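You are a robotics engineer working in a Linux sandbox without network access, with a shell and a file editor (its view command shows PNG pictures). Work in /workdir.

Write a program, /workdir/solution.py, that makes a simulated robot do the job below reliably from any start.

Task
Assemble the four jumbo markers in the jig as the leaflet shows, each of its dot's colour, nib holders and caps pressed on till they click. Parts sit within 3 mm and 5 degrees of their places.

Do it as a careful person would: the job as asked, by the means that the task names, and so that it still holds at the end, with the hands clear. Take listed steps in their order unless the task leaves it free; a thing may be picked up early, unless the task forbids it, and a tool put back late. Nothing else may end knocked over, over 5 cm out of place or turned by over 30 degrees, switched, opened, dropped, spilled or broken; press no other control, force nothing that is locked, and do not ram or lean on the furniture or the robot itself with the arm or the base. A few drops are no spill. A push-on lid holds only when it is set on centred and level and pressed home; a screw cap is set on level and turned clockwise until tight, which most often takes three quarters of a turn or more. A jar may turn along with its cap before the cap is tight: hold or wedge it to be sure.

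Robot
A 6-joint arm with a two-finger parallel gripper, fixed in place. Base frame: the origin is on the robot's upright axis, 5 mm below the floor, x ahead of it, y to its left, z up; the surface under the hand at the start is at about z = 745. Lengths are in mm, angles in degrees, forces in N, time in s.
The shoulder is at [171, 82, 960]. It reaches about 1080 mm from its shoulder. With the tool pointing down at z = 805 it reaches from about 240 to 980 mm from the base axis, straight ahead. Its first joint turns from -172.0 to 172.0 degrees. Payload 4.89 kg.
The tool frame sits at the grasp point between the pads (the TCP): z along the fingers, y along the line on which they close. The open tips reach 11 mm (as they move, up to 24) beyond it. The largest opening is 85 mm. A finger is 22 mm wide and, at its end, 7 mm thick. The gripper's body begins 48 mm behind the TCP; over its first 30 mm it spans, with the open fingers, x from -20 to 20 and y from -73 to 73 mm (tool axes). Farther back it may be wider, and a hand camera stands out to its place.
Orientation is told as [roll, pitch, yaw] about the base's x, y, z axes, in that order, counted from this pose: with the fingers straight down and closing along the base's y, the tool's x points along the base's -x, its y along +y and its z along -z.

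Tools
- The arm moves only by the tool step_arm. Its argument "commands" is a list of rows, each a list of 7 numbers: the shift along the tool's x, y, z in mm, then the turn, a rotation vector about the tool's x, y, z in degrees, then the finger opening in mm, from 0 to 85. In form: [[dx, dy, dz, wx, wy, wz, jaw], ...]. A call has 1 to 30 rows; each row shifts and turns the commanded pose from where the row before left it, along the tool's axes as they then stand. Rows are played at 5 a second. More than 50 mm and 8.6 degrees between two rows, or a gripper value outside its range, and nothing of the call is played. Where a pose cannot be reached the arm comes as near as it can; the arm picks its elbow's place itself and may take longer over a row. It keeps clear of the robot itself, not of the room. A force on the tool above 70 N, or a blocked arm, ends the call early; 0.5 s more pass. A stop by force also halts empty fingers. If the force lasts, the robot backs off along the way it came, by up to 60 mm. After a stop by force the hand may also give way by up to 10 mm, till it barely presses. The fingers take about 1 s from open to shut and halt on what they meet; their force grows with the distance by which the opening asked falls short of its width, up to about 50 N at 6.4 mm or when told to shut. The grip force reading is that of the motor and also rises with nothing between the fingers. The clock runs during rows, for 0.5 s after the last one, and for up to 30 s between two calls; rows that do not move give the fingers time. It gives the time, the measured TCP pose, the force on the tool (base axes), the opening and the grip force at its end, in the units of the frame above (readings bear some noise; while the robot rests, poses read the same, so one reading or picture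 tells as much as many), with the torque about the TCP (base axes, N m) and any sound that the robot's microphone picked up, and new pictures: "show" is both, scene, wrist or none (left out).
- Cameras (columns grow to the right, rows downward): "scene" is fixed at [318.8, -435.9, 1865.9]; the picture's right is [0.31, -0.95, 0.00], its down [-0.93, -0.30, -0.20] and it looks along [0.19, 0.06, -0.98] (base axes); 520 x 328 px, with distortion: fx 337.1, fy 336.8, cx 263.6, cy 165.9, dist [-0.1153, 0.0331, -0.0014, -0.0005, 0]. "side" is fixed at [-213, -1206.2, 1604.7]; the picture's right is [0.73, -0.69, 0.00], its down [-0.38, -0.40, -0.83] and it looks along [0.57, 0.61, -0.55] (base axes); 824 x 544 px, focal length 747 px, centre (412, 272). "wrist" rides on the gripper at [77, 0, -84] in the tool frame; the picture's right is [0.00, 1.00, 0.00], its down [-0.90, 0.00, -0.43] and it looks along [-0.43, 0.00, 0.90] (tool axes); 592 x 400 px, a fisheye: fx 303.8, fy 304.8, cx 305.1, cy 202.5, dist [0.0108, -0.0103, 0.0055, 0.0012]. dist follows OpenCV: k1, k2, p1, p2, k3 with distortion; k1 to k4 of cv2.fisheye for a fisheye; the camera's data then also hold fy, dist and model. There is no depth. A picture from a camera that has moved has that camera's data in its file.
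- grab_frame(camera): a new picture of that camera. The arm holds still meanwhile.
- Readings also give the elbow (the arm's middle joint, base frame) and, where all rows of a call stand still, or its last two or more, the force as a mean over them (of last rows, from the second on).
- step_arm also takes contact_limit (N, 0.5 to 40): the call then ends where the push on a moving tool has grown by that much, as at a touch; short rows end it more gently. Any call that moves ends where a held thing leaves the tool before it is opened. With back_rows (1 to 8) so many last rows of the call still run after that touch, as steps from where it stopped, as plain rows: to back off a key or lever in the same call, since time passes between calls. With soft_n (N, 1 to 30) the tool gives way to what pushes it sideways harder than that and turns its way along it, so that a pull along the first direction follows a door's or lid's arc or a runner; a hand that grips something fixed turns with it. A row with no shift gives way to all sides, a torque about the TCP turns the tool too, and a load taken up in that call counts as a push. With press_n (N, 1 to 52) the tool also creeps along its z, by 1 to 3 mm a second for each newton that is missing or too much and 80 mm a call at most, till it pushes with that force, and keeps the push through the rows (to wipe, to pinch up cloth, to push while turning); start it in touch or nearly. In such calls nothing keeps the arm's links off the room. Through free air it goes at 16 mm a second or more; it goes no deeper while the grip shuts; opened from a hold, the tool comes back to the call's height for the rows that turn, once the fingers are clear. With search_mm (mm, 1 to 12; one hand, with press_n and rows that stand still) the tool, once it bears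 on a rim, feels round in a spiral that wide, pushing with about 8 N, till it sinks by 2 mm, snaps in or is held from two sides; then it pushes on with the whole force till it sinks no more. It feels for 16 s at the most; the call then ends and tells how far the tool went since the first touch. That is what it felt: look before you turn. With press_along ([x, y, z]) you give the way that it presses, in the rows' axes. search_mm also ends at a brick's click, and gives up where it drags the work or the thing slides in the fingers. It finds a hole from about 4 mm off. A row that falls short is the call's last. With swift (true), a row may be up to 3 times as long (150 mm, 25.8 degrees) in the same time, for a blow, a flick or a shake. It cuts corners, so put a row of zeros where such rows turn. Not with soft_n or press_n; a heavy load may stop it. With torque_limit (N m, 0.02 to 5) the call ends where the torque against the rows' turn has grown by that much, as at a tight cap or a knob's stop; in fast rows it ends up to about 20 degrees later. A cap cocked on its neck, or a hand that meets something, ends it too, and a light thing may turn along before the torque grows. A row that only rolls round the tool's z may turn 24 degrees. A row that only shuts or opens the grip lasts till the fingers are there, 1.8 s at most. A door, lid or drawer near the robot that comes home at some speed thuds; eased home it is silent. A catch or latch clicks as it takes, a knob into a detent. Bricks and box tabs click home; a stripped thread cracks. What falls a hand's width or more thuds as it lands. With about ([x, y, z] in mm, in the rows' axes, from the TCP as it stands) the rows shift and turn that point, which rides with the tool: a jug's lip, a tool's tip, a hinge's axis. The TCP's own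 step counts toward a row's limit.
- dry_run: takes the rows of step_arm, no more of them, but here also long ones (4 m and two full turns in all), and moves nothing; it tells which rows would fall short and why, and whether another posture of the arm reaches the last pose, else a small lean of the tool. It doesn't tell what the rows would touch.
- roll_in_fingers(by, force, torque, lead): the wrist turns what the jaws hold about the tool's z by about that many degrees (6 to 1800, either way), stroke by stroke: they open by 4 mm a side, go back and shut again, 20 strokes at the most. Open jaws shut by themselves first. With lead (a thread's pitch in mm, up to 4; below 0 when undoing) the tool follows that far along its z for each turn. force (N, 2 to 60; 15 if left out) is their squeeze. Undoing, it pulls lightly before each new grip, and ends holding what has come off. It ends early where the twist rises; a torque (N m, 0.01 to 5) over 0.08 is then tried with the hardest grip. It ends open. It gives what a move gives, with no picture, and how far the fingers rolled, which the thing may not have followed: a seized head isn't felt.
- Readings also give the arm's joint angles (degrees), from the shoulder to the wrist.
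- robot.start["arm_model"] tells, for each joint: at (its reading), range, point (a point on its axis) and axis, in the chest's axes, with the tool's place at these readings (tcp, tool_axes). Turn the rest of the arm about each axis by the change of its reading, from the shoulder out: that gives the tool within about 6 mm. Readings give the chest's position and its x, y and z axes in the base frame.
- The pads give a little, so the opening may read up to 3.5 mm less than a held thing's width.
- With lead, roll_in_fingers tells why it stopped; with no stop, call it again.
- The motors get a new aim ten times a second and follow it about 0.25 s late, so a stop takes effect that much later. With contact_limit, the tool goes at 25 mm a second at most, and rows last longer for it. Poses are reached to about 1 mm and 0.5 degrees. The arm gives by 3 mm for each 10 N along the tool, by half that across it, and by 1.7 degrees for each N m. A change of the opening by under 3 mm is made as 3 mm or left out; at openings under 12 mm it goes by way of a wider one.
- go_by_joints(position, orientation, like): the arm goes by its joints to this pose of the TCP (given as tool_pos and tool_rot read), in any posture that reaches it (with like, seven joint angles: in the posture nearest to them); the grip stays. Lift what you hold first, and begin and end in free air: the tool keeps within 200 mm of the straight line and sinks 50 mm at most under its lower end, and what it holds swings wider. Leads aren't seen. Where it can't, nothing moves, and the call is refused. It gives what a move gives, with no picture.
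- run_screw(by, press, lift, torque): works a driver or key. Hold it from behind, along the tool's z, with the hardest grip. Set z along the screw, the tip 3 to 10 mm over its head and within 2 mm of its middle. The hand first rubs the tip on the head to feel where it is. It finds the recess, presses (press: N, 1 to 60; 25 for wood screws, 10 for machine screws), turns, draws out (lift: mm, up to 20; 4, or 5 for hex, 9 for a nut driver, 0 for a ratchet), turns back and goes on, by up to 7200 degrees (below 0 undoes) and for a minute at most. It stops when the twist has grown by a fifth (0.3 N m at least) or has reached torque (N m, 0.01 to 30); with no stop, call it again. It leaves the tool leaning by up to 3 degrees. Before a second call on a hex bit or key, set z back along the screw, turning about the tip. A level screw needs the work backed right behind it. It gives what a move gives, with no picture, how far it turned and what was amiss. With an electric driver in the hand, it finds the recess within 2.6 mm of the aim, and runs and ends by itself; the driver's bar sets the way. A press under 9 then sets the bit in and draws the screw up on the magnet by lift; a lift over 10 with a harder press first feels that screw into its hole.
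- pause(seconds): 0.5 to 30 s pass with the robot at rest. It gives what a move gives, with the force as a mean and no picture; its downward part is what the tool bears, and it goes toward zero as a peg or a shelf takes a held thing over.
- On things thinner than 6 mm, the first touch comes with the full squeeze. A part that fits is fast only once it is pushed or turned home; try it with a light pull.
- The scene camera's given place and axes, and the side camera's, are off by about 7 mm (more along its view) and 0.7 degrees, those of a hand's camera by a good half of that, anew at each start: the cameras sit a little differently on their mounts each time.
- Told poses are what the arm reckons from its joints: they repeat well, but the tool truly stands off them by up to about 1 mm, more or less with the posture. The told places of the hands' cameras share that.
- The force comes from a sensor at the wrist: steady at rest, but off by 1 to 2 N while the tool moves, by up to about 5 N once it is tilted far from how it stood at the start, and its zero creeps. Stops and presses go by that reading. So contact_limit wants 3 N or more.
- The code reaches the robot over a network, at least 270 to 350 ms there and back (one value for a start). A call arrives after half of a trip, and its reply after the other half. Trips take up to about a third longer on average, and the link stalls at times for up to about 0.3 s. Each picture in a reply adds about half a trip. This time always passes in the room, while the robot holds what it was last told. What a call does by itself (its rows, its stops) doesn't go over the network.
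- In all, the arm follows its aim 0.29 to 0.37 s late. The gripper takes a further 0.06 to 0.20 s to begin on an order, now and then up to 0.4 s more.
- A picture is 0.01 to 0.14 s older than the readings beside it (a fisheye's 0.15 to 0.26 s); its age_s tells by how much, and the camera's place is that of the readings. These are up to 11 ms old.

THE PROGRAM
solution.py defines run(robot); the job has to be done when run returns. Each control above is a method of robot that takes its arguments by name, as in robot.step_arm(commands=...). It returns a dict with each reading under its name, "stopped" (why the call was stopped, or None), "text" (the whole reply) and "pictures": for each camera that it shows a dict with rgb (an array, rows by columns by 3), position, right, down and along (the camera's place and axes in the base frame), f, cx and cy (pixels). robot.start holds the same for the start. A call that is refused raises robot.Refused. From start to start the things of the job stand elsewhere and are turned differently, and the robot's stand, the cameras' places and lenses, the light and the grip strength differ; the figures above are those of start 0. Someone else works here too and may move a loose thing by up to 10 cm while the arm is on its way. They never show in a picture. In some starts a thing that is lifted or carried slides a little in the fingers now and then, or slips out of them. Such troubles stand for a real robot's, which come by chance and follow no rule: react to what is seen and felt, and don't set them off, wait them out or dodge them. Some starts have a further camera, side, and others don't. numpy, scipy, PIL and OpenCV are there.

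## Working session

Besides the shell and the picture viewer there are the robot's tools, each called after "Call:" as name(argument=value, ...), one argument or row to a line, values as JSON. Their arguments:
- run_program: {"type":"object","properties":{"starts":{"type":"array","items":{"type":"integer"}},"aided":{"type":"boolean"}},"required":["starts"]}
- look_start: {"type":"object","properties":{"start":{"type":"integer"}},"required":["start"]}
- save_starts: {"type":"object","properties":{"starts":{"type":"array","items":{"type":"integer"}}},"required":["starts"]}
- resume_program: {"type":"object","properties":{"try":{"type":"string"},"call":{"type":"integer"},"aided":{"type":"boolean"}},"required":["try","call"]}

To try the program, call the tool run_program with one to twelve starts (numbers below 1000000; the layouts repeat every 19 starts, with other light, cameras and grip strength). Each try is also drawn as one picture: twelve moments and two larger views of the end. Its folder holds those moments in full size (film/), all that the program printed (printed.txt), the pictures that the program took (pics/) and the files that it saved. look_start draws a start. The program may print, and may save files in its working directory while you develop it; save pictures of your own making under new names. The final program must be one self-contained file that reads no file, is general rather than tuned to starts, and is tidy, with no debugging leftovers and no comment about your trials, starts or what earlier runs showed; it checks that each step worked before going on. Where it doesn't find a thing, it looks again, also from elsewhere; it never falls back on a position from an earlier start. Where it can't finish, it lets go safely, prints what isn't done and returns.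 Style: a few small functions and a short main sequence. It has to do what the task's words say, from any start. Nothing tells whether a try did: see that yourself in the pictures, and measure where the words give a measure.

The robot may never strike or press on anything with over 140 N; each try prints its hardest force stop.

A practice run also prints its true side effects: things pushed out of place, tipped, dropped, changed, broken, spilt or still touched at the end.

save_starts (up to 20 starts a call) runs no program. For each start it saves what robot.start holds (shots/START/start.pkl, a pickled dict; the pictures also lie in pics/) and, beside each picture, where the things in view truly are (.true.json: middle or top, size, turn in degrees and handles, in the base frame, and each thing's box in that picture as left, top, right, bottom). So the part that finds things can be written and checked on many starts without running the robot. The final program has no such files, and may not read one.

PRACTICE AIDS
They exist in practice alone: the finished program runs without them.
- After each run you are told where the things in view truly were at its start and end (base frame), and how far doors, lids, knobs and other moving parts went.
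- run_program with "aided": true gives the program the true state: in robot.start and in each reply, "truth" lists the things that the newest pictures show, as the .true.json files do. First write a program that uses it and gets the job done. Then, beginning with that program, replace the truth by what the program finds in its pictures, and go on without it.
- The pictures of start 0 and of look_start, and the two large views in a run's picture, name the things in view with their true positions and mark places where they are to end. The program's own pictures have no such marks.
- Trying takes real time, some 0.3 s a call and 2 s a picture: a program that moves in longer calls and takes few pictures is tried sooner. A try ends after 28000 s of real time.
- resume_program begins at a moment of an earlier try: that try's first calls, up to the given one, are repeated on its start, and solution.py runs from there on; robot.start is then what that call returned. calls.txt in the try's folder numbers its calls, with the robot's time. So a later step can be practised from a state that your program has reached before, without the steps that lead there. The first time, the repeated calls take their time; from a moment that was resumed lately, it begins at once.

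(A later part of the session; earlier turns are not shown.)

View /workdir/v/a.png

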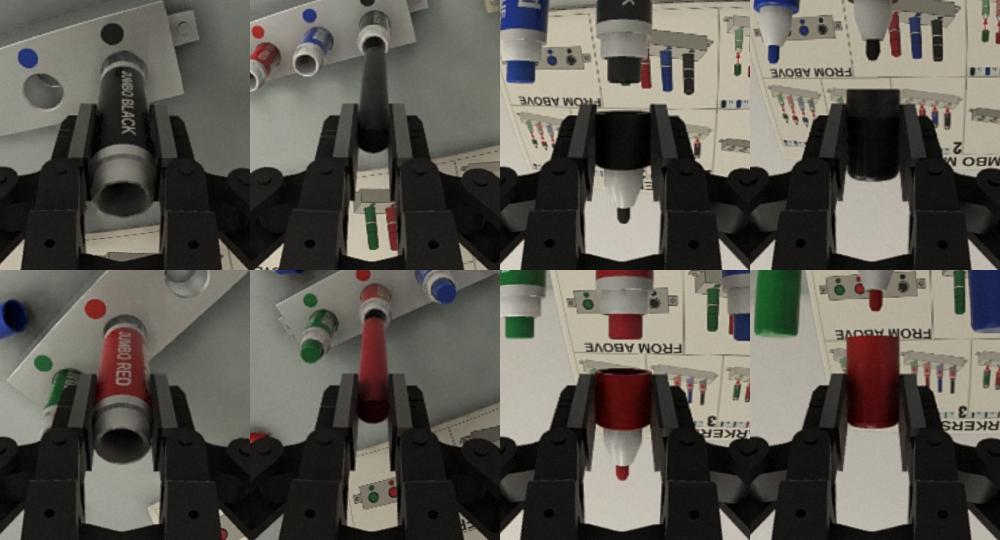

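```bash
cd /workdir && ls && wc -l src/*.py && diff -r src src_v2_031
```

```text
b1.py
base.py
build.sh
c1.py
cal0.pk
cal0.py
collect.py
d1.py
d2.py
d3.py
d4.py
d5.py
dev.py
e1.py
e2.py
e3.py
e4.py
e5.py
ed.py
exp.py
expbody.py
exphead.py
h1.py
i0.py
i1.py
lay.pk
ld.py
lg.sh
m1.py
m2.py
m3.py
mont.py
o1.py
o2.py
o3.py
o4.py
o5.py
o6.py
p1.py
pics
pk.py
runs
s1.py
s2.py
s3.py
s4.py
shots
solution.py
src
src_v1
src_v2_031
st1.py
start0
t1.py
t2.py
t3.py
tb.sh
tr.py
v
   87 src/10_head.py
  143 src/20_arm.py
   87 src/30_view.py
   81 src/40_jig.py
  173 src/50_parts.py
  248 src/60_scene.py
  231 src/70_plan.py
  405 src/80_work.py
 1455 total
diff -r src/20_arm.py src_v2_031/20_arm.py
137,143c137,140
<     def press(self, force, rows, stir=0.0):
<         """Pushes straight down, and meanwhile goes once round a circle of radius `stir`."""
<         R, circle = self.aim[1], stir * heading(np.linspace(0, 360, rows - 2))
<         steps = np.diff(circle, axis=0, prepend=np.zeros((1, 3)), append=np.zeros((2, 3))) @ R
<         self.play([[*step, 0, 0, 0, self.jaw] for step in steps], self.aim,
<                   press_n=float(np.clip(force + self.idle_force, 1, 52)), press_along=(-UP @ R).tolist())
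<         self.aim = self.pose
---
>     def press(self, force, rows):
>         """Pushes straight down."""
>         self.settle(rows, press_n=float(np.clip(force + self.idle_force, 1, 52)), press_along=(-UP @ self.aim[1]).tolist())
> 
diff -r src/80_work.py src_v2_031/80_work.py
232c232
<                 arm.press(force, 11, stir=1.3)
---
>                 arm.press(force, 6)
```

```bash
cd /workdir && cat src/10_head.py src/20_arm.py src/30_view.py src/40_jig.py
```

```text
"""Assembles four jumbo markers in the jig: barrels, ink cores, nib holders, caps.

Lengths are in mm and angles in degrees, in the robot's base frame unless said otherwise.
"""
import contextlib
import copy
import functools
import itertools
from dataclasses import astuple, dataclass, replace

import cv2
import numpy as np
from scipy.optimize import least_squares
from scipy.spatial.transform import Rotation

COLOURS = ("black", "blue", "red", "green")
UP = np.array([0.0, 0.0, 1.0])
TOOL_DOWN = np.diag([-1.0, 1.0, -1.0])
ROUGH_TABLE_Z = 742.0

# The kit's measures at scale 1; the scale of the kit at hand comes from the pitch of the jig's dots.
PITCH, DOT_RADIUS, DOT_TO_HOLE, JIG_HEIGHT = 52.0, 6.3, 24.0, 37.0
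PLATE_LENGTH, JIG_EDGES, RACK_EDGES, RACK_HEIGHT, RACK_FLOOR = 219.0, (-11.0, 48.0), (-18.0, 72.0), 22.0, 5.0
LEAFLET_WIDTH, LEAFLET_HEIGHT, LEAFLET_LEAN = 410.0, 290.0, 25.0
TABLE_FRONT, WALL_DISTANCE = 330.0, 440.0      # from the jig's dots
WHOLE_TABLE = (400, 660)                        # ahead of and beside the jig
LEAST_MATCH = 0.3


class Trouble(Exception):
    """A step did not work out."""


# ---------------------------------------------------------------- geometry

def unit(v):
    return v / np.linalg.norm(v, axis=-1, keepdims=True)


def turn(vector):
    """The rotation matrix of a rotation vector."""
    return Rotation.from_rotvec(vector, degrees=True).as_matrix()


def turn_of(matrix):
    """The rotation vector of a rotation matrix."""
    return Rotation.from_matrix(matrix).as_rotvec(degrees=True)


def heading(yaw):
    angle = np.radians(yaw)
    return np.stack([np.cos(angle), np.sin(angle), 0 * angle], -1)


def yaw_of(v):
    return np.degrees(np.arctan2(v[..., 1], v[..., 0]))


def wrap(angle):
    return (angle + 180.0) % 360.0 - 180.0


def dot(a, b):
    return (a * b).sum(-1)


def angle_between(a, b):
    return np.degrees(np.arccos(np.clip(dot(a, b), -1.0, 1.0)))


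def blend(a, b, angle):
    """The unit vector `a` turned by `angle` toward the unit vector `b`, which is at right angles to it."""
    angle = np.radians(angle)[..., None]
    return np.cos(angle) * a + np.sin(angle) * b


def pointing(yaw, pitch=0.0, roll=0.0):
    """The tool's axes when it points down, faces `yaw`, and is pitched forward and rolled from there."""
    return turn(yaw * UP) @ turn([0, -pitch, 0]) @ turn([roll, 0, 0]) @ TOOL_DOWN


def across(axis):
    """Two unit vectors at right angles to `axis`; the first is level."""
    first = np.cross(UP, axis)
    first = unit(first) if first @ first > 1e-8 else heading(0)
    return first, np.cross(axis, first)


# ---------------------------------------------------------------- the arm

SHOULDER = np.array([60.0, 0.0, 960.0])
UPPER_ARM, FOREARM, WRIST_OFFSET, WRIST_LINK, HAND_LENGTH = 425.0, 392.0, 134.0, 100.0, 242.0
JOINT_LIMITS = np.array([[-150, -25, 14, -50, 23, -169], [160, 110, 150, 255, 144, 169]])
MAST = ((25, 40, 50), (-107, -113, -125))       # by the second joint: where the first meets the stand's mast
PAD_HALF_WIDTH, PAD_LENGTH, WRIST_RADIUS = 11.0, 37.0, 62.0


def tip_at(opening):
    """How far the fingertips reach beyond the TCP."""
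    return float(np.interp(opening, [25, 40, 50, 70, 85], [24, 22.7, 21, 16.5, 11]))


def joints_of(p, R):
    """The six joint angles at tool poses, with the elbow up."""
    x, z = R[..., 0], R[..., 2]
    wrist = p - HAND_LENGTH * z - SHOULDER
    span = np.maximum(np.hypot(wrist[..., 0], wrist[..., 1]), WRIST_OFFSET)
    base = yaw_of(wrist) - np.degrees(np.arcsin(WRIST_OFFSET / span))
    out, left = heading(base), heading(base + 90)
    link = unit(np.cross(z, left) + 1e-9)
    reach, rise = dot(wrist - WRIST_LINK * link, out), wrist[..., 2] - WRIST_LINK * link[..., 2]
    bend = np.arccos(np.clip((reach ** 2 + rise ** 2 - UPPER_ARM ** 2 - FOREARM ** 2)
                             / (2 * UPPER_ARM * FOREARM), -1, 1))
    lift = np.arctan2(reach, rise) - np.arctan2(FOREARM * np.sin(bend), UPPER_ARM + FOREARM * np.cos(bend))
    pitch = lift + bend + np.arctan2(link[..., 2], dot(link, out))
    roll = np.arctan2(dot(np.cross(x, link), z), -dot(link, x))
    return np.stack([base, *np.degrees([lift, bend, pitch]), angle_between(z, left), np.degrees(roll)], -1)


def arm_at(joints):
    """For joint angles: the tool's place and axes, and points along the wrist."""
    base, lift, bend, pitch, swing, roll = joints.T
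    out, left = heading(base), heading(base + 90)
    inner = SHOULDER + UPPER_ARM * blend(UP, out, lift) + FOREARM * blend(UP, out, lift + bend) + WRIST_OFFSET * left
    link = blend(out, UP, pitch - lift - bend)
    z = blend(left, np.cross(left, link), swing)
    x = blend(-link, np.cross(link, z), roll)
    wrist = inner + WRIST_LINK * link
    points = np.stack([wrist, wrist + 20 * link, inner + 25 * left, inner - 60 * left, inner - 140 * left], -2)
    return wrist + HAND_LENGTH * z, np.stack([x, np.cross(z, x), z], -1), points


def reachable(p, R, spare=2.0):
    """Which tool poses the arm takes with `spare` degrees left at every joint."""
    joints = joints_of(p, R)
    inner = arm_at(joints)[2][..., 2, :] - SHOULDER
    return (((joints > JOINT_LIMITS[0] + spare) & (joints < JOINT_LIMITS[1] - spare)).all(-1)
            & (joints[..., 0] > np.interp(joints[..., 1], *MAST) + spare / 2)
            & (R[..., 2, 2] < -0.27 - spare / 60)
            & (np.hypot(inner[..., 0], inner[..., 1]) > 220 + 5 * spare)
            & (np.hypot(p[..., 0], p[..., 1]) > 290 + 5 * spare))


def poses_between(start, end, step=45.0):
    """Poses from `start` (left out) to `end`, a row apart: by the joints, or straight if the tool hardly turns."""
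    (p0, R0), (p1, R1) = start, end
    turning = turn_of(R1 @ R0.T)

    def poses(count):
        t = np.linspace(0, 1, count + 1)[:, None]
        if np.linalg.norm(turning) < 6:
            return p0 + t * (p1 - p0), turn(t * turning) @ R0
        return arm_at((1 - t) * joints_of(*start) + t * joints_of(*end))[:2]

    p, R = poses(20)
    longest = max(np.linalg.norm(np.diff(p, axis=0), axis=1).max() / step,
                  np.linalg.norm(turn_of(R[1:] @ R[:-1].transpose(0, 2, 1)), axis=1).max() / 8.2)
    p, R = poses(int(20 * longest) + 1)
    return p[1:], R[1:]


class Arm:
    """Moves the tool through poses of the base frame and keeps the last readings."""

    def __init__(self, robot):
        self.robot, self.jaw, self.clicked, self.idle_force = robot, 85.0, False, 0.0
        self.read(robot.start)
        self.aim = self.pose

    def read(self, reply):
        self.pose = (np.array(reply["tool_pos"], float),
                     Rotation.from_euler("xyz", reply["tool_rot"], degrees=True).as_matrix() @ TOOL_DOWN)
        self.opening, self.stopped, self.pictures = reply["opening"], reply["stopped"], reply["pictures"]
        self.force = reply.get("mean force", reply["wrist_force"])[2]
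        self.clicked |= any(sound in str(reply.get("heard")) for sound in ("snap", "click"))

    @property
    def height(self):
        return self.pose[0][2]

    def play(self, rows, aim, **options):
        """One call; `aim` is the pose that its rows lead to. Tells whether the tool got there."""
        try:
            self.read(self.robot.step_arm(commands=np.asarray(rows, float).tolist(), **options))
        except self.robot.Refused as refusal:
            raise Trouble(f"a move was refused ({refusal})") from refusal
        astray = np.linalg.norm(self.pose[0] - aim[0]) > 6 or np.linalg.norm(turn_of(self.pose[1] @ aim[1].T)) > 3
        self.aim = self.pose if self.stopped or astray else aim
        return not self.stopped and not astray

    def move(self, *waypoints, step=45.0, **options):
        """Goes through the waypoints, with a short rest at each; tells whether the last one was reached."""
        path = []
        for start, end in zip((self.aim,) + waypoints, waypoints):
            path += [start] * bool(path) + list(zip(*poses_between(start, end, step)))
        for first in range(0, len(path), 30):
            part = path[first:first + 30]
            rows = [[*(R0.T @ (p1 - p0)), *turn_of(R0.T @ R1), self.jaw]
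                    for (p0, R0), (p1, R1) in zip([self.aim] + part, part)]
            if not self.play(rows, part[-1], **options):
                return False
        return True

    def shift(self, by, **options):
        return self.move((self.aim[0] + by, self.aim[1]), **options)

    def wait(self, rows=1, **options):
        self.play([[0, 0, 0, 0, 0, 0, self.jaw]] * rows, self.aim, **options)

    def settle(self, rows=1, **options):
        """Stands still, and counts further moves from where the tool has come to rest."""
        self.wait(rows, **options)
        self.aim = self.pose

    def grip(self, opening):
        self.jaw = float(np.clip(opening, 0, 85))
        self.wait()

    def tare(self):
        """Notes what the force sensor reads while the tool touches nothing."""
        self.wait(3)
        self.idle_force = self.force

    def press(self, force, rows, stir=0.0):
        """Pushes straight down, and meanwhile goes once round a circle of radius `stir`."""
        R, circle = self.aim[1], stir * heading(np.linspace(0, 360, rows - 2))
        steps = np.diff(circle, axis=0, prepend=np.zeros((1, 3)), append=np.zeros((2, 3))) @ R
        self.play([[*step, 0, 0, 0, self.jaw] for step in steps], self.aim,
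                  press_n=float(np.clip(force + self.idle_force, 1, 52)), press_along=(-UP @ R).tolist())
        self.aim = self.pose

# ---------------------------------------------------------------- pictures

CAMERA = np.array([77.0, 0.0, -84.0])
CAMERA_AXIS = np.array([-0.43, 0.0, 0.90])


class View:
    """A picture of the wrist camera, with a map for each colour."""

    def __init__(self, picture, pose, opening, mount=np.zeros(6)):
        self.picture, self.tool, self.opening = picture, pose, opening
        self.focal = np.array([picture["f"], picture["fy"]])
        self.middle = np.array([picture["cx"], picture["cy"]])
        self.remount(mount)
        self.find_colours()

    def remount(self, mount):
        """Places the camera by its told pose and `mount`, a shift and a turn in its own axes."""
        left, _, right = np.linalg.svd(np.array([self.picture[k] for k in ("right", "down", "along")]).T)
        self.eye = self.picture["position"] + left @ right @ mount[:3]
        self.axes = left @ right @ turn(mount[3:])

    def bend(self, angle):
        k, a2 = self.picture["dist"], angle * angle
        return 1 + a2 * (k[0] + a2 * (k[1] + a2 * (k[2] + a2 * k[3])))

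    def pixels(self, points):
        q = (points - self.eye) @ self.axes
        off = np.maximum(np.hypot(q[..., 0], q[..., 1]), 1e-9)
        angle = np.arctan2(off, q[..., 2])
        return q[..., :2] * (angle * self.bend(angle) / off)[..., None] * self.focal + self.middle

    def rays(self, pixels):
        m = (pixels - self.middle) / self.focal
        angle = off = np.maximum(np.linalg.norm(m, axis=-1, keepdims=True), 1e-9)
        for _ in range(3):
            angle = off / self.bend(angle)
        return np.concatenate([m * np.sin(angle) / off, np.cos(angle)], -1) @ self.axes.T

    def on_level(self, pixels, z):
        rays = self.rays(pixels)
        return self.eye + rays * (z - self.eye[2]) / np.minimum(rays[..., 2:], -1e-3)

    def find_colours(self):
        """Maps how strong each colour and white are (about 1 on a part), whatever the light and its cast."""
        rgb = cv2.GaussianBlur(self.picture["rgb"].astype(np.float32), (0, 0), 0.6)
        grey = np.median(rgb[20:240:4, 100:-100:4].reshape(-1, 3), 0)
        rgb = rgb / np.maximum(grey, 1).astype(np.float32)
        maps = {}
        for k, (colour, purity) in enumerate((("red", 0.32), ("green", 0.21), ("blue", 0.32))):
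            lead = rgb[..., k] - np.maximum(rgb[..., k - 1], rgb[..., k - 2])
            maps[colour] = lead / (purity * rgb[..., k] + 0.06)
        plain = 1 - np.clip(2 * np.max(list(maps.values()), 0) - 0.4, 0, 1)
        self.light = rgb.mean(-1)
        around = cv2.medianBlur((100 * self.light[::4, ::4]).clip(70, 255).astype(np.uint8), 31)
        around = cv2.resize(around, self.light.shape[::-1]) / np.float32(100)
        maps["black"] = plain * -np.log(rgb.max(-1) / around + 0.08) / 0.8
        maps["white"] = np.log(rgb.min(-1) / around + 0.08) / 0.5 + 0.3
        self.maps = {name: values.clip(0, 1.5) for name, values in maps.items()}
        self.maps["light"] = self.light

    def sample(self, name, points):
        """That map's values where the points (m x n x 3) show."""
        pixels = self.pixels(points).astype(np.float32)
        return cv2.remap(self.maps[name], pixels, None, cv2.INTER_LINEAR, borderMode=cv2.BORDER_REPLICATE)

    def shows(self, points):
        """Which points are in the picture and not behind the hand."""
        pixels = self.pixels(points)
        shown = ((pixels > 2) & (pixels < np.array(self.light.shape[::-1]) - 3)).all(-1)
        shown &= np.linalg.norm(pixels - self.middle, axis=-1) < 1.07 * self.focal[0]
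        ray = (points - self.tool[0]) @ self.tool[1] - CAMERA
        for x in (PAD_HALF_WIDTH + 2, -PAD_HALF_WIDTH):
            share = (x - CAMERA[0]) / np.minimum(ray[..., 0], -1e-6)
            y, z = share * ray[..., 1], CAMERA[2] + share * ray[..., 2]
            shown &= (share > 1) | (z > tip_at(self.opening) + 3) | ((np.abs(y) < self.opening / 2 - 3) & (z > -28))
        return shown

    def blobs(self, colour, least=12):
        """The pixels (n x 2) of each patch of that colour."""
        count, labels, stats, _ = cv2.connectedComponentsWithStats((self.maps[colour] > 0.5).astype(np.uint8))
        for label in range(1, count):
            x, y, width, height, area = stats[label]
            if least <= area < 20000:
                yield np.argwhere(labels[y:y + height, x:x + width] == label)[:, ::-1] + [float(x), float(y)]


# ---------------------------------------------------------------- the jig and the camera's true mount

@dataclass
class Jig:
    middle: np.ndarray      # of the row of dots
    yaw: float              # from the dots toward the holes
    scale: float
    order: tuple            # the dots' colours from right to left

    @property
    def axes(self):
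        return turn(self.yaw * UP)

    @property
    def table(self):
        return self.middle[2] - JIG_HEIGHT * self.scale

    def dot(self, colour):
        return self.middle + heading(self.yaw + 90) * (self.order.index(colour) - 1.5) * PITCH * self.scale

    def hole(self, colour):
        return self.dot(colour) + heading(self.yaw) * DOT_TO_HOLE * self.scale


def round_spots(view, colour, z):
    """Pixel and place of each patch that could be a dot of that colour lying at height z."""
    spots = []
    for pixels in view.blobs(colour, least=6):
        points = view.on_level(pixels, z)
        small, large = 2 * np.sqrt(np.linalg.eigvalsh(np.cov(points[:, :2].T)).clip(0))
        inside = pixels.min() > 0 and np.all(pixels.max(0) < np.array(view.light.shape[::-1]) - 1)
        if inside and 0.45 * DOT_RADIUS < small and large < min(1.4 * DOT_RADIUS, 1.25 * small + 0.5):
            spots.append((pixels.mean(0), points.mean(0)))
    return spots


def spot_jig(view):
    """The jig, if the picture shows four dots of the four colours evenly spaced in a row."""
    spots = [[place for _, place in round_spots(view, colour, ROUGH_TABLE_Z + JIG_HEIGHT)] for colour in COLOURS]
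    best, least = None, 2.5
    for places in map(np.array, itertools.product(*spots)):
        middle = places.mean(0)
        if np.abs(places - middle).max() > 2 * PITCH:
            continue
        along = np.linalg.svd(places - middle)[2][0]
        along *= np.sign(np.cross(middle, along)[2])
        ranks = np.argsort((places - middle) @ along)
        steps = np.arange(4) - 1.5
        pitch = steps @ (places[ranks] @ along) / (steps @ steps)
        error = np.abs(places[ranks] - middle - pitch * steps[:, None] * along).max()
        if error < least and 0.85 < pitch / PITCH < 1.2:
            best, least = Jig(middle, yaw_of(along) - 90, pitch / PITCH, tuple(COLOURS[k] for k in ranks)), error
    return best


def fit_mount(views, jig):
    """The camera's mount and the jig that explain the dots in all pictures best."""
    def jig_of(x):
        return replace(jig, middle=x[6:9], yaw=x[9], scale=x[10] / PITCH)

    def misfit(x):
        for view in views:
            view.remount(x[:6])
        guess = jig_of(x)
        return np.concatenate([view.pixels(guess.dot(colour)) - pixel for view, colour, pixel in seen]
                              + [x[:3] / 20, x[3:6] / 2])

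    x = np.r_[np.zeros(6), jig.middle, jig.yaw, jig.scale * PITCH]
    for reach in (20.0, 6.0, 3.0):
        guess = jig_of(x)
        seen = [(view, colour, pixel) for view in views for colour in COLOURS
                for pixel, place in round_spots(view, colour, guess.middle[2])
                if np.linalg.norm(place - guess.dot(colour)) < reach]
        if len(seen) < 2 * len(views):
            raise Trouble("the jig's dots were seen too seldom")
        x = least_squares(misfit, x, loss="soft_l1" if reach > 10 else "cauchy", f_scale=0.4).x
    if np.median(np.abs(misfit(x))) > 0.6:
        raise Trouble("the pictures of the jig disagree")
    return x[:6], jig_of(x)
```

```bash
cd /workdir && cat src/80_work.py
```

```text
# ---------------------------------------------------------------- looking

def travel(arm, scene, goal, opening=None, load=np.zeros((0, 4))):
    """Goes to the goal by a free way, and sets the fingers to `opening` once they are in the open."""
    spheres = np.r_[hand_spheres(arm.opening), hand_spheres(arm.opening if opening is None else opening), load]
    way = find_way(scene, arm.aim, goal, spheres)
    if opening not in (None, arm.jaw) and lowest(arm.aim, spheres) < scene.table + 40 and len(way) > 1:
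        arm.move(way.pop(0))
    arm.jaw = arm.jaw if opening is None else opening
    if not arm.move(*way):
        raise Trouble(f"a move was cut short ({arm.stopped})")


class Eyes:
    """Takes the wrist camera round and keeps the scene up to date."""

    def __init__(self, arm):
        self.arm, self.mount, self.scene = arm, np.zeros(6), None

    def picture(self):
        self.arm.settle(show="wrist")
        return View(self.arm.pictures["wrist"], self.arm.pose, self.arm.opening, self.mount)

    def look(self, target, toward, distance, part=None):
        """A list with the picture of the target, or an empty one if the camera can't get there."""
        pose = viewpoint(self.scene, target, toward, distance, part)
        if pose is None:
            return []
        travel(self.arm, self.scene, pose, 85)
        return [self.picture()]

    def find_jig(self):
        for reach, bearing in itertools.product((560, 680), (-20, 20, -60, 60)):
            self.arm.move((reach * heading(bearing) + UP * (ROUGH_TABLE_Z + 300), pointing(bearing, 15)))
            if jig := spot_jig(self.picture()):
                return jig
        raise Trouble("the jig wasn't found")

    def calibrate(self, jig):
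        """Looks at the jig's dots from all sides to learn the camera's mount; gives the pictures."""
        views = []
        for yaw, pitch, roll, distance in ((0, 0, 0, 300), (90, 0, 0, 260), (0, 0, 25, 270), (0, 25, 0, 300),
                                           (0, 0, -25, 270), (-90, 0, 0, 260), (0, -20, 0, 260), (0, 0, 0, 230)):
            R = pointing(jig.yaw + yaw, pitch, roll)
            p = jig.middle - R @ (CAMERA + distance * SIGHT)
            if reachable(p, R) and self.arm.move((p, R)):
                views.append(self.picture())
        self.mount, jig = fit_mount(views, jig)
        self.scene = Scene(jig)
        return views

    def survey(self, aside=0.0):
        """Pictures of the whole table, from high up."""
        jig, views = self.scene.jig, []
        for ahead, left in ((-80, 0), (-80, 260), (-80, 520), (200, 480), (200, 240),
                            (200, 0), (200, -240), (200, -480), (-80, -520), (-80, -260)):
            target = jig.middle + jig.axes @ [ahead, left + aside, -JIG_HEIGHT]
            views += self.look(target, UP - heading(yaw_of(target)) * (0.6 if ahead > 0 else 0.15), 420)
        return views

    def explore(self):
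        """Finds the jig, the leaflet, the parts and the rack."""
        views = self.calibrate(self.find_jig())
        scene, jig = self.scene, self.scene.jig
        wall = scene.tall
        scene.tall = wall + scene.layer(100) + leaflet_blocks(jig, jig.middle + 200 * heading(jig.yaw), jig.yaw, 500)
        self.arm.shift(120 * UP)
        views += self.survey()
        scene.tall = wall + find_leaflet(views, jig)
        scene.detect(views, jig.middle, WHOLE_TABLE)
        if scene.missing():
            scene.loose.clear()
            scene.detect(views + self.survey(aside=120), jig.middle, WHOLE_TABLE)
        scene.add_rack()

    def search(self, name):
        """Looks for a part that isn't where it was: first round its last place, then everywhere."""
        scene = self.scene
        if name in scene.last_seen:
            middle = np.r_[scene.last_seen.pop(name)[:2], scene.table]
            views = [view for turned in (0, 110, -110)
                     for view in self.look(middle, UP - 0.55 * heading(yaw_of(middle) + turned), 380)]
            scene.update(views, middle, (220, 220))
        for aside in (0, 120):
            if name not in scene.loose:
                scene.update(self.survey(aside), scene.jig.middle, WHOLE_TABLE)

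    def close_views(self, part, of_ends):
        """Two pictures of the part, of its ends or of its sides."""
        if part.upright:
            ways = -0.75 * heading(yaw_of(part.foot) + np.array([50, -50]))
        elif of_ends:
            ways = (1 + part.kind.length / 120) * heading(yaw_of(part.axis) + np.array([0, 180]))
        else:
            ways = 0.7 * heading(yaw_of(part.axis) + np.array([90, -90]))
        return [view for way in ways for view in self.look(part.heart, UP + way, 220, part)]

    def inspect(self, name):
        """The loose part as close pictures show it, and those pictures."""
        scene = self.scene
        for _ in range(4):
            for lost in sorted({name, *scene.last_seen}):
                if lost not in scene.loose and lost not in scene.built:
                    self.search(lost)
            if name not in scene.loose:
                break
            expected = scene.loose[name]
            views = self.close_views(expected, of_ends=expected.kind.name == "cap")
            scene.forget(expected)
            if part := scene.identify(expected.kind, expected.colour, expected.heart, views):
                scene.loose[name] = part
            scene.refresh(views, within=330)
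            if part and np.linalg.norm(part.heart - expected.heart) < 12 and abs(part.axis @ expected.axis) > 0.85:
                if part.kind.name == "cap":
                    part = scene.right_way_round(part, views)
                elif part.kind.name == "barrel" and not part.upright:
                    part = scene.right_way_round(part, self.close_views(part, of_ends=True))
                scene.loose[name] = part
                return part, views
        raise Trouble(f"the {name} can't be found")

    def sees(self, seated):
        """Whether the part shows on its marker."""
        for turned in (10, -35):
            toward = UP - 1.3 * heading(self.scene.jig.yaw + turned)
            views = self.look(seated.at(seated.kind.body[1]), toward, 220)
            if views and fit_part(seated, views, seated.foot[2] - 2, (1.5, 3, 0, 0)).match > LEAST_MATCH:
                return True
        return False


# ---------------------------------------------------------------- handling

# Where a part is tried in turn when it bears on the rim of its hole: in the middle, then in rings round it.
OFFSETS = np.array([radius * heading(360 * k / count) for radius, count in ((0, 1), (1.8, 6), (3.4, 12), (5.2, 16)) for k in range(count)])


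class Hand:
    """Takes, lays down and fits the parts."""

    def __init__(self, arm, eyes):
        self.arm, self.eyes, self.scene = arm, eyes, eyes.scene
        self.held = None        # the part as it was taken, and the stance
        self.doubted = {}       # places of parts that have had a second look there

    def carry(self, goal):
        part, stance = self.held
        travel(self.arm, self.scene, goal, load=stance.grasp.spheres(part.kind))
        self.check_grip()

    def check_grip(self):
        part, stance = self.held
        if abs(self.arm.opening - stance.grasp.width) > 4:
            raise Trouble(f"the {part.name} slipped")

    def take(self, part, stance, views):
        """Has a last look at the part from just above, grips it and lifts it."""
        arm, scene = self.arm, self.scene
        p, R = stance.pose(part)
        rise = block_of(part).top + 14 - lowest((p, R), hand_spheres(stance.opening))
        travel(arm, scene, (p + rise * UP, R), stance.opening)
        view = self.eyes.picture()
        now = scene.refit(part, [view])
        if now and now.match > 0.4 * part.match and np.linalg.norm(now.heart - part.heart) < 4:
            part = scene.refit(part, views + [view])
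        elif now and np.linalg.norm(part.heart - self.doubted.get(part.name, 0)) > 4:
            self.doubted[part.name] = part.heart
            raise Trouble(f"the {part.name} may have been moved")
        p, R = stance.pose(part)
        arm.move((np.r_[p[:2], arm.height], R))
        if not arm.move((p, R), contact_limit=8) and arm.height > p[2] + 2:
            raise Trouble(f"the fingers met something on their way to the {part.name}")
        arm.grip(0)
        if abs(arm.opening - stance.grasp.width) > 3.5:
            arm.grip(stance.opening)
            raise Trouble(f"the fingers didn't close on the {part.name}")
        self.held = part, stance
        scene.forget(part)
        arm.shift(UP * (part.sunk + 15), step=10)

    def release(self, opening, part):
        """Opens the fingers and draws them up over the part."""
        arm, self.held = self.arm, None
        arm.grip(opening)
        arm.shift(UP * max(block_of(part).top + 20 - lowest(arm.aim, hand_spheres(opening)), 10), step=20)

    def lay(self, laid, stance):
        p, R = stance.pose(laid)
        self.carry((p + (laid.sunk + 15) * UP, R))
        self.arm.move((p - UP, R), contact_limit=5)
        self.release(stance.opening, laid)
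        self.scene.loose[laid.name] = laid

    def roll(self, part, pose, stroke):
        """Rolls the part a little way under the closed fingertips."""
        arm = self.arm
        travel(arm, self.scene, (pose[0] + 20 * UP, pose[1]), 0)
        arm.settle()
        arm.move((pose[0] - 4 * UP, pose[1]), contact_limit=4)
        if abs(arm.height - pose[0][2]) < 3.5:
            arm.press(5, 4)
            arm.shift(stroke, step=3, press_n=5)
            self.scene.loose[part.name] = replace(part, foot=part.foot + stroke / 2)
        arm.settle()
        arm.shift(30 * UP, step=10)

    def bring_within_reach(self, name, foresee=False):
        """Moves the part into the open until one grasp can take and seat it; gives part, plan and pictures."""
        for _ in range(6):
            part, views = self.eyes.inspect(name)
            for way in part.both_ways() if part.kind.name == "ink core" and not part.sunk else [part]:
                if plan := direct_plan(self.scene.foreseen(way) if foresee else self.scene, way):
                    return way, plan, views
            if staging := staging_plan(self.scene, part):
                pick, leave, laid = staging
                self.take(part, pick, views)
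                self.lay(laid, leave)
            elif rolling := rolling_plan(self.scene, part):
                self.roll(part, *rolling)
            else:
                break
        raise Trouble(f"the {name} lies where it can't be gripped")

    def feel_in(self, p, R, offsets, force):
        """Lowers the held part gently to the pose, trying one offset after another for as long as it bears on a rim."""
        arm = self.arm
        for goal in p + offsets:
            free = arm.move((np.r_[goal[:2], arm.aim[0][2]], R), (goal - 3 * UP, R), step=1.5, contact_limit=5)
            if not free:
                arm.press(force, 11, stir=1.3)
            self.check_grip()
            if free or arm.height < p[2]:
                return True
            arm.shift(UP * (4 + force / 4), step=4)
        return False

    def sink_in(self, seated, p, R):
        """Lowers a barrel or an ink core into its hole, as far as the fingers can follow."""
        arm = self.arm
        if not self.feel_in(p + (seated.sunk - 5) * UP, R, OFFSETS, 9):
            raise Trouble(f"the {seated.name} doesn't go in")
        depth = p[2] + max(seated.foot[2] + seated.sunk + 2 - lowest((p, R), hand_spheres(arm.opening)), 0)
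        for _ in range(3):
            if arm.height > depth + 3:
                arm.shift(UP * (depth - arm.aim[0][2]), contact_limit=6)

    def set_on(self, seated, p, R):
        """Lowers a nib holder or a cap onto its marker, ready to be pressed home."""
        arm = self.arm
        if seated.kind.name == "cap" and not self.feel_in(p + 20 * UP, R, OFFSETS[:7], 4):
            self.scene.felt[seated.name] = -self.held[0].axis
            raise Trouble(f"the {seated.name} is upside down")
        if not self.feel_in(p + 7 * UP, R, OFFSETS[:19], 15) and not self.feel_in(p + 13 * UP, R, OFFSETS, 9):
            raise Trouble(f"the {seated.name} doesn't go on")
        arm.press(12, 6)
        arm.press(2, 5)

    def square_up(self, seated):
        """Sets a cocked nib holder or cap straight by gripping it from two sides in turn."""
        arm, opening = self.arm, 2 * seated.kind.radius + 16
        p = seated.at(seated.kind.body[1] - 9 + tip_at(0))
        for turned in (90, 0):
            R = pointing(self.scene.jig.yaw + turned)
            travel(arm, self.scene, (p + 55 * UP, R), opening)
            arm.tare()
            if arm.move((p, R), contact_limit=6):
                arm.grip(0)
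                arm.press(15, 6)
                arm.press(2, 5)
            self.release(opening, seated)

    def push_home(self, seated):
        """Presses on the part from above with the fingertips; tells whether it is there, and home."""
        arm, kind = self.arm, seated.kind
        opening, shoulder = (2 * kind.white[0][2] + 1.5, kind.body[1]) if kind.name == "nib holder" else (0, kind.length)
        p = seated.at(shoulder + tip_at(opening))
        for turned in (0, 90):
            R = pointing(self.scene.jig.yaw + turned)
            travel(arm, self.scene, (p + UP * (kind.length - shoulder + 22), R), opening)
            arm.tare()
            arm.clicked = False
            if touched := not arm.move((p - 5 * UP, R), contact_limit=5):
                for force, proud in ((20, 14), (36, 5), (52, 4)) if kind.clicks else ((12, 30),):
                    if not arm.clicked and arm.height < p[2] + proud:
                        arm.press(force, 8)
                if kind.clicks and not arm.clicked and arm.height < p[2] + 3:
                    arm.shift(-3 * UP, step=1)
                arm.press(2, 5)
            proud = arm.height - p[2]
            home = arm.clicked or abs(proud) < 2.5 and (turned > 0 or not kind.clicks)
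            self.release(40, seated)
            if home or not touched:
                return home
            if kind.clicks and proud > 3:
                self.square_up(seated)
        return False

    def place(self, seated):
        """Takes the part from the table and puts it on its marker."""
        arm, scene = self.arm, self.scene
        part, (pick, place), views = self.bring_within_reach(seated.name)
        self.take(part, pick, views)
        p, R = place.pose(seated)
        under = [block_of(other).top for other in scene.built.values() if other.colour == seated.colour]
        self.carry((p + UP * (max([scene.jig.middle[2], *under]) + 12 - seated.foot[2]), R))
        arm.tare()
        arm.clicked = False
        (self.set_on if seated.kind.clicks else self.sink_in)(seated, p, R)
        self.release(place.opening, seated)

    def fit(self, kind, colour):
        """Gets the part onto its marker, presses it home and makes sure that it is."""
        scene, seated = self.scene, self.scene.seated(kind, colour)
        self.arm.clicked = False
        if seated.name in scene.loose or not self.eyes.sees(seated):
            self.place(seated)
        scene.built[seated.name] = seated
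        home = (self.arm.clicked or not kind.clicks) and self.eyes.sees(seated)
        if not home and not self.push_home(seated):
            scene.forget(scene.built.pop(seated.name))
            raise Trouble(f"the {seated.name} isn't home")

    def recover(self):
        """After trouble: puts a part that is still held back where it was, and leaves the hand in the open."""
        arm = self.arm
        arm.settle()
        arm.shift(25 * UP, step=10)
        if self.held and arm.opening < 5:
            self.scene.last_seen[self.held[0].name], self.held = arm.pose[0], None
        if self.held:
            self.lay(*self.held)


# ---------------------------------------------------------------- the job

def attempt(hand, action, *arguments):
    """Tells whether the action worked; if not, says why and leaves the hand ready."""
    try:
        action(*arguments)
        return True
    except Trouble as trouble:
        print(trouble)
    for _ in range(3):
        with contextlib.suppress(Trouble):
            hand.recover()
            return False
    raise Trouble("the hand can't be freed")


def clear_awkward_parts(hand):
    """Moves nib holders and caps into the open that couldn't be taken once the markers stand in the jig."""
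    scene = hand.scene
    for part in list(scene.loose.values()):
        ways = part.both_ways() if part.kind.name == "cap" else [part]
        if part.kind.clicks and not all(direct_plan(scene.foreseen(part), way) for way in ways):
            attempt(hand, hand.bring_within_reach, part.name, True)


def do_step(hand, kind, colours):
    """Fits the parts of one kind, the easiest first; gives the colours for which that worked."""
    scene, failures = hand.scene, dict.fromkeys(colours, 0)

    def difficulty(colour):
        part = scene.loose.get(f"{colour} {kind.name}")
        plan = part and direct_plan(scene, part)
        return failures[colour], plan[0].cost if plan else 100

    done = []
    while todo := [colour for colour in colours if colour not in done and failures[colour] < 5]:
        colour = min(todo, key=difficulty)
        if attempt(hand, hand.fit, kind, colour):
            done.append(colour)
        else:
            failures[colour] += 1
    return done


def assemble(eyes):
    """Does the leaflet's steps; gives the colours of the markers that stand finished in the jig."""
    eyes.explore()
    hand, scene, colours = Hand(eyes.arm, eyes), eyes.scene, COLOURS
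    for kind in scene.kinds:
        if not kind.clicks:
            clear_awkward_parts(hand)
        colours = do_step(hand, kind, colours)
    return [colour for colour in colours if eyes.sees(scene.built[f"{colour} cap"])]


def withdraw(arm):
    """Lets go and lifts the hand clear of everything."""
    arm.grip(85)
    arm.shift(UP * max(ROUGH_TABLE_Z + 300 - arm.height, 0))


def run(robot):
    arm, finished = Arm(robot), []
    try:
        finished = assemble(Eyes(arm))
    except Trouble as trouble:
        print(trouble)
    withdraw(arm)
    for colour in COLOURS:
        print(f"the {colour} marker is {'finished' if colour in finished else 'NOT finished'}")
```

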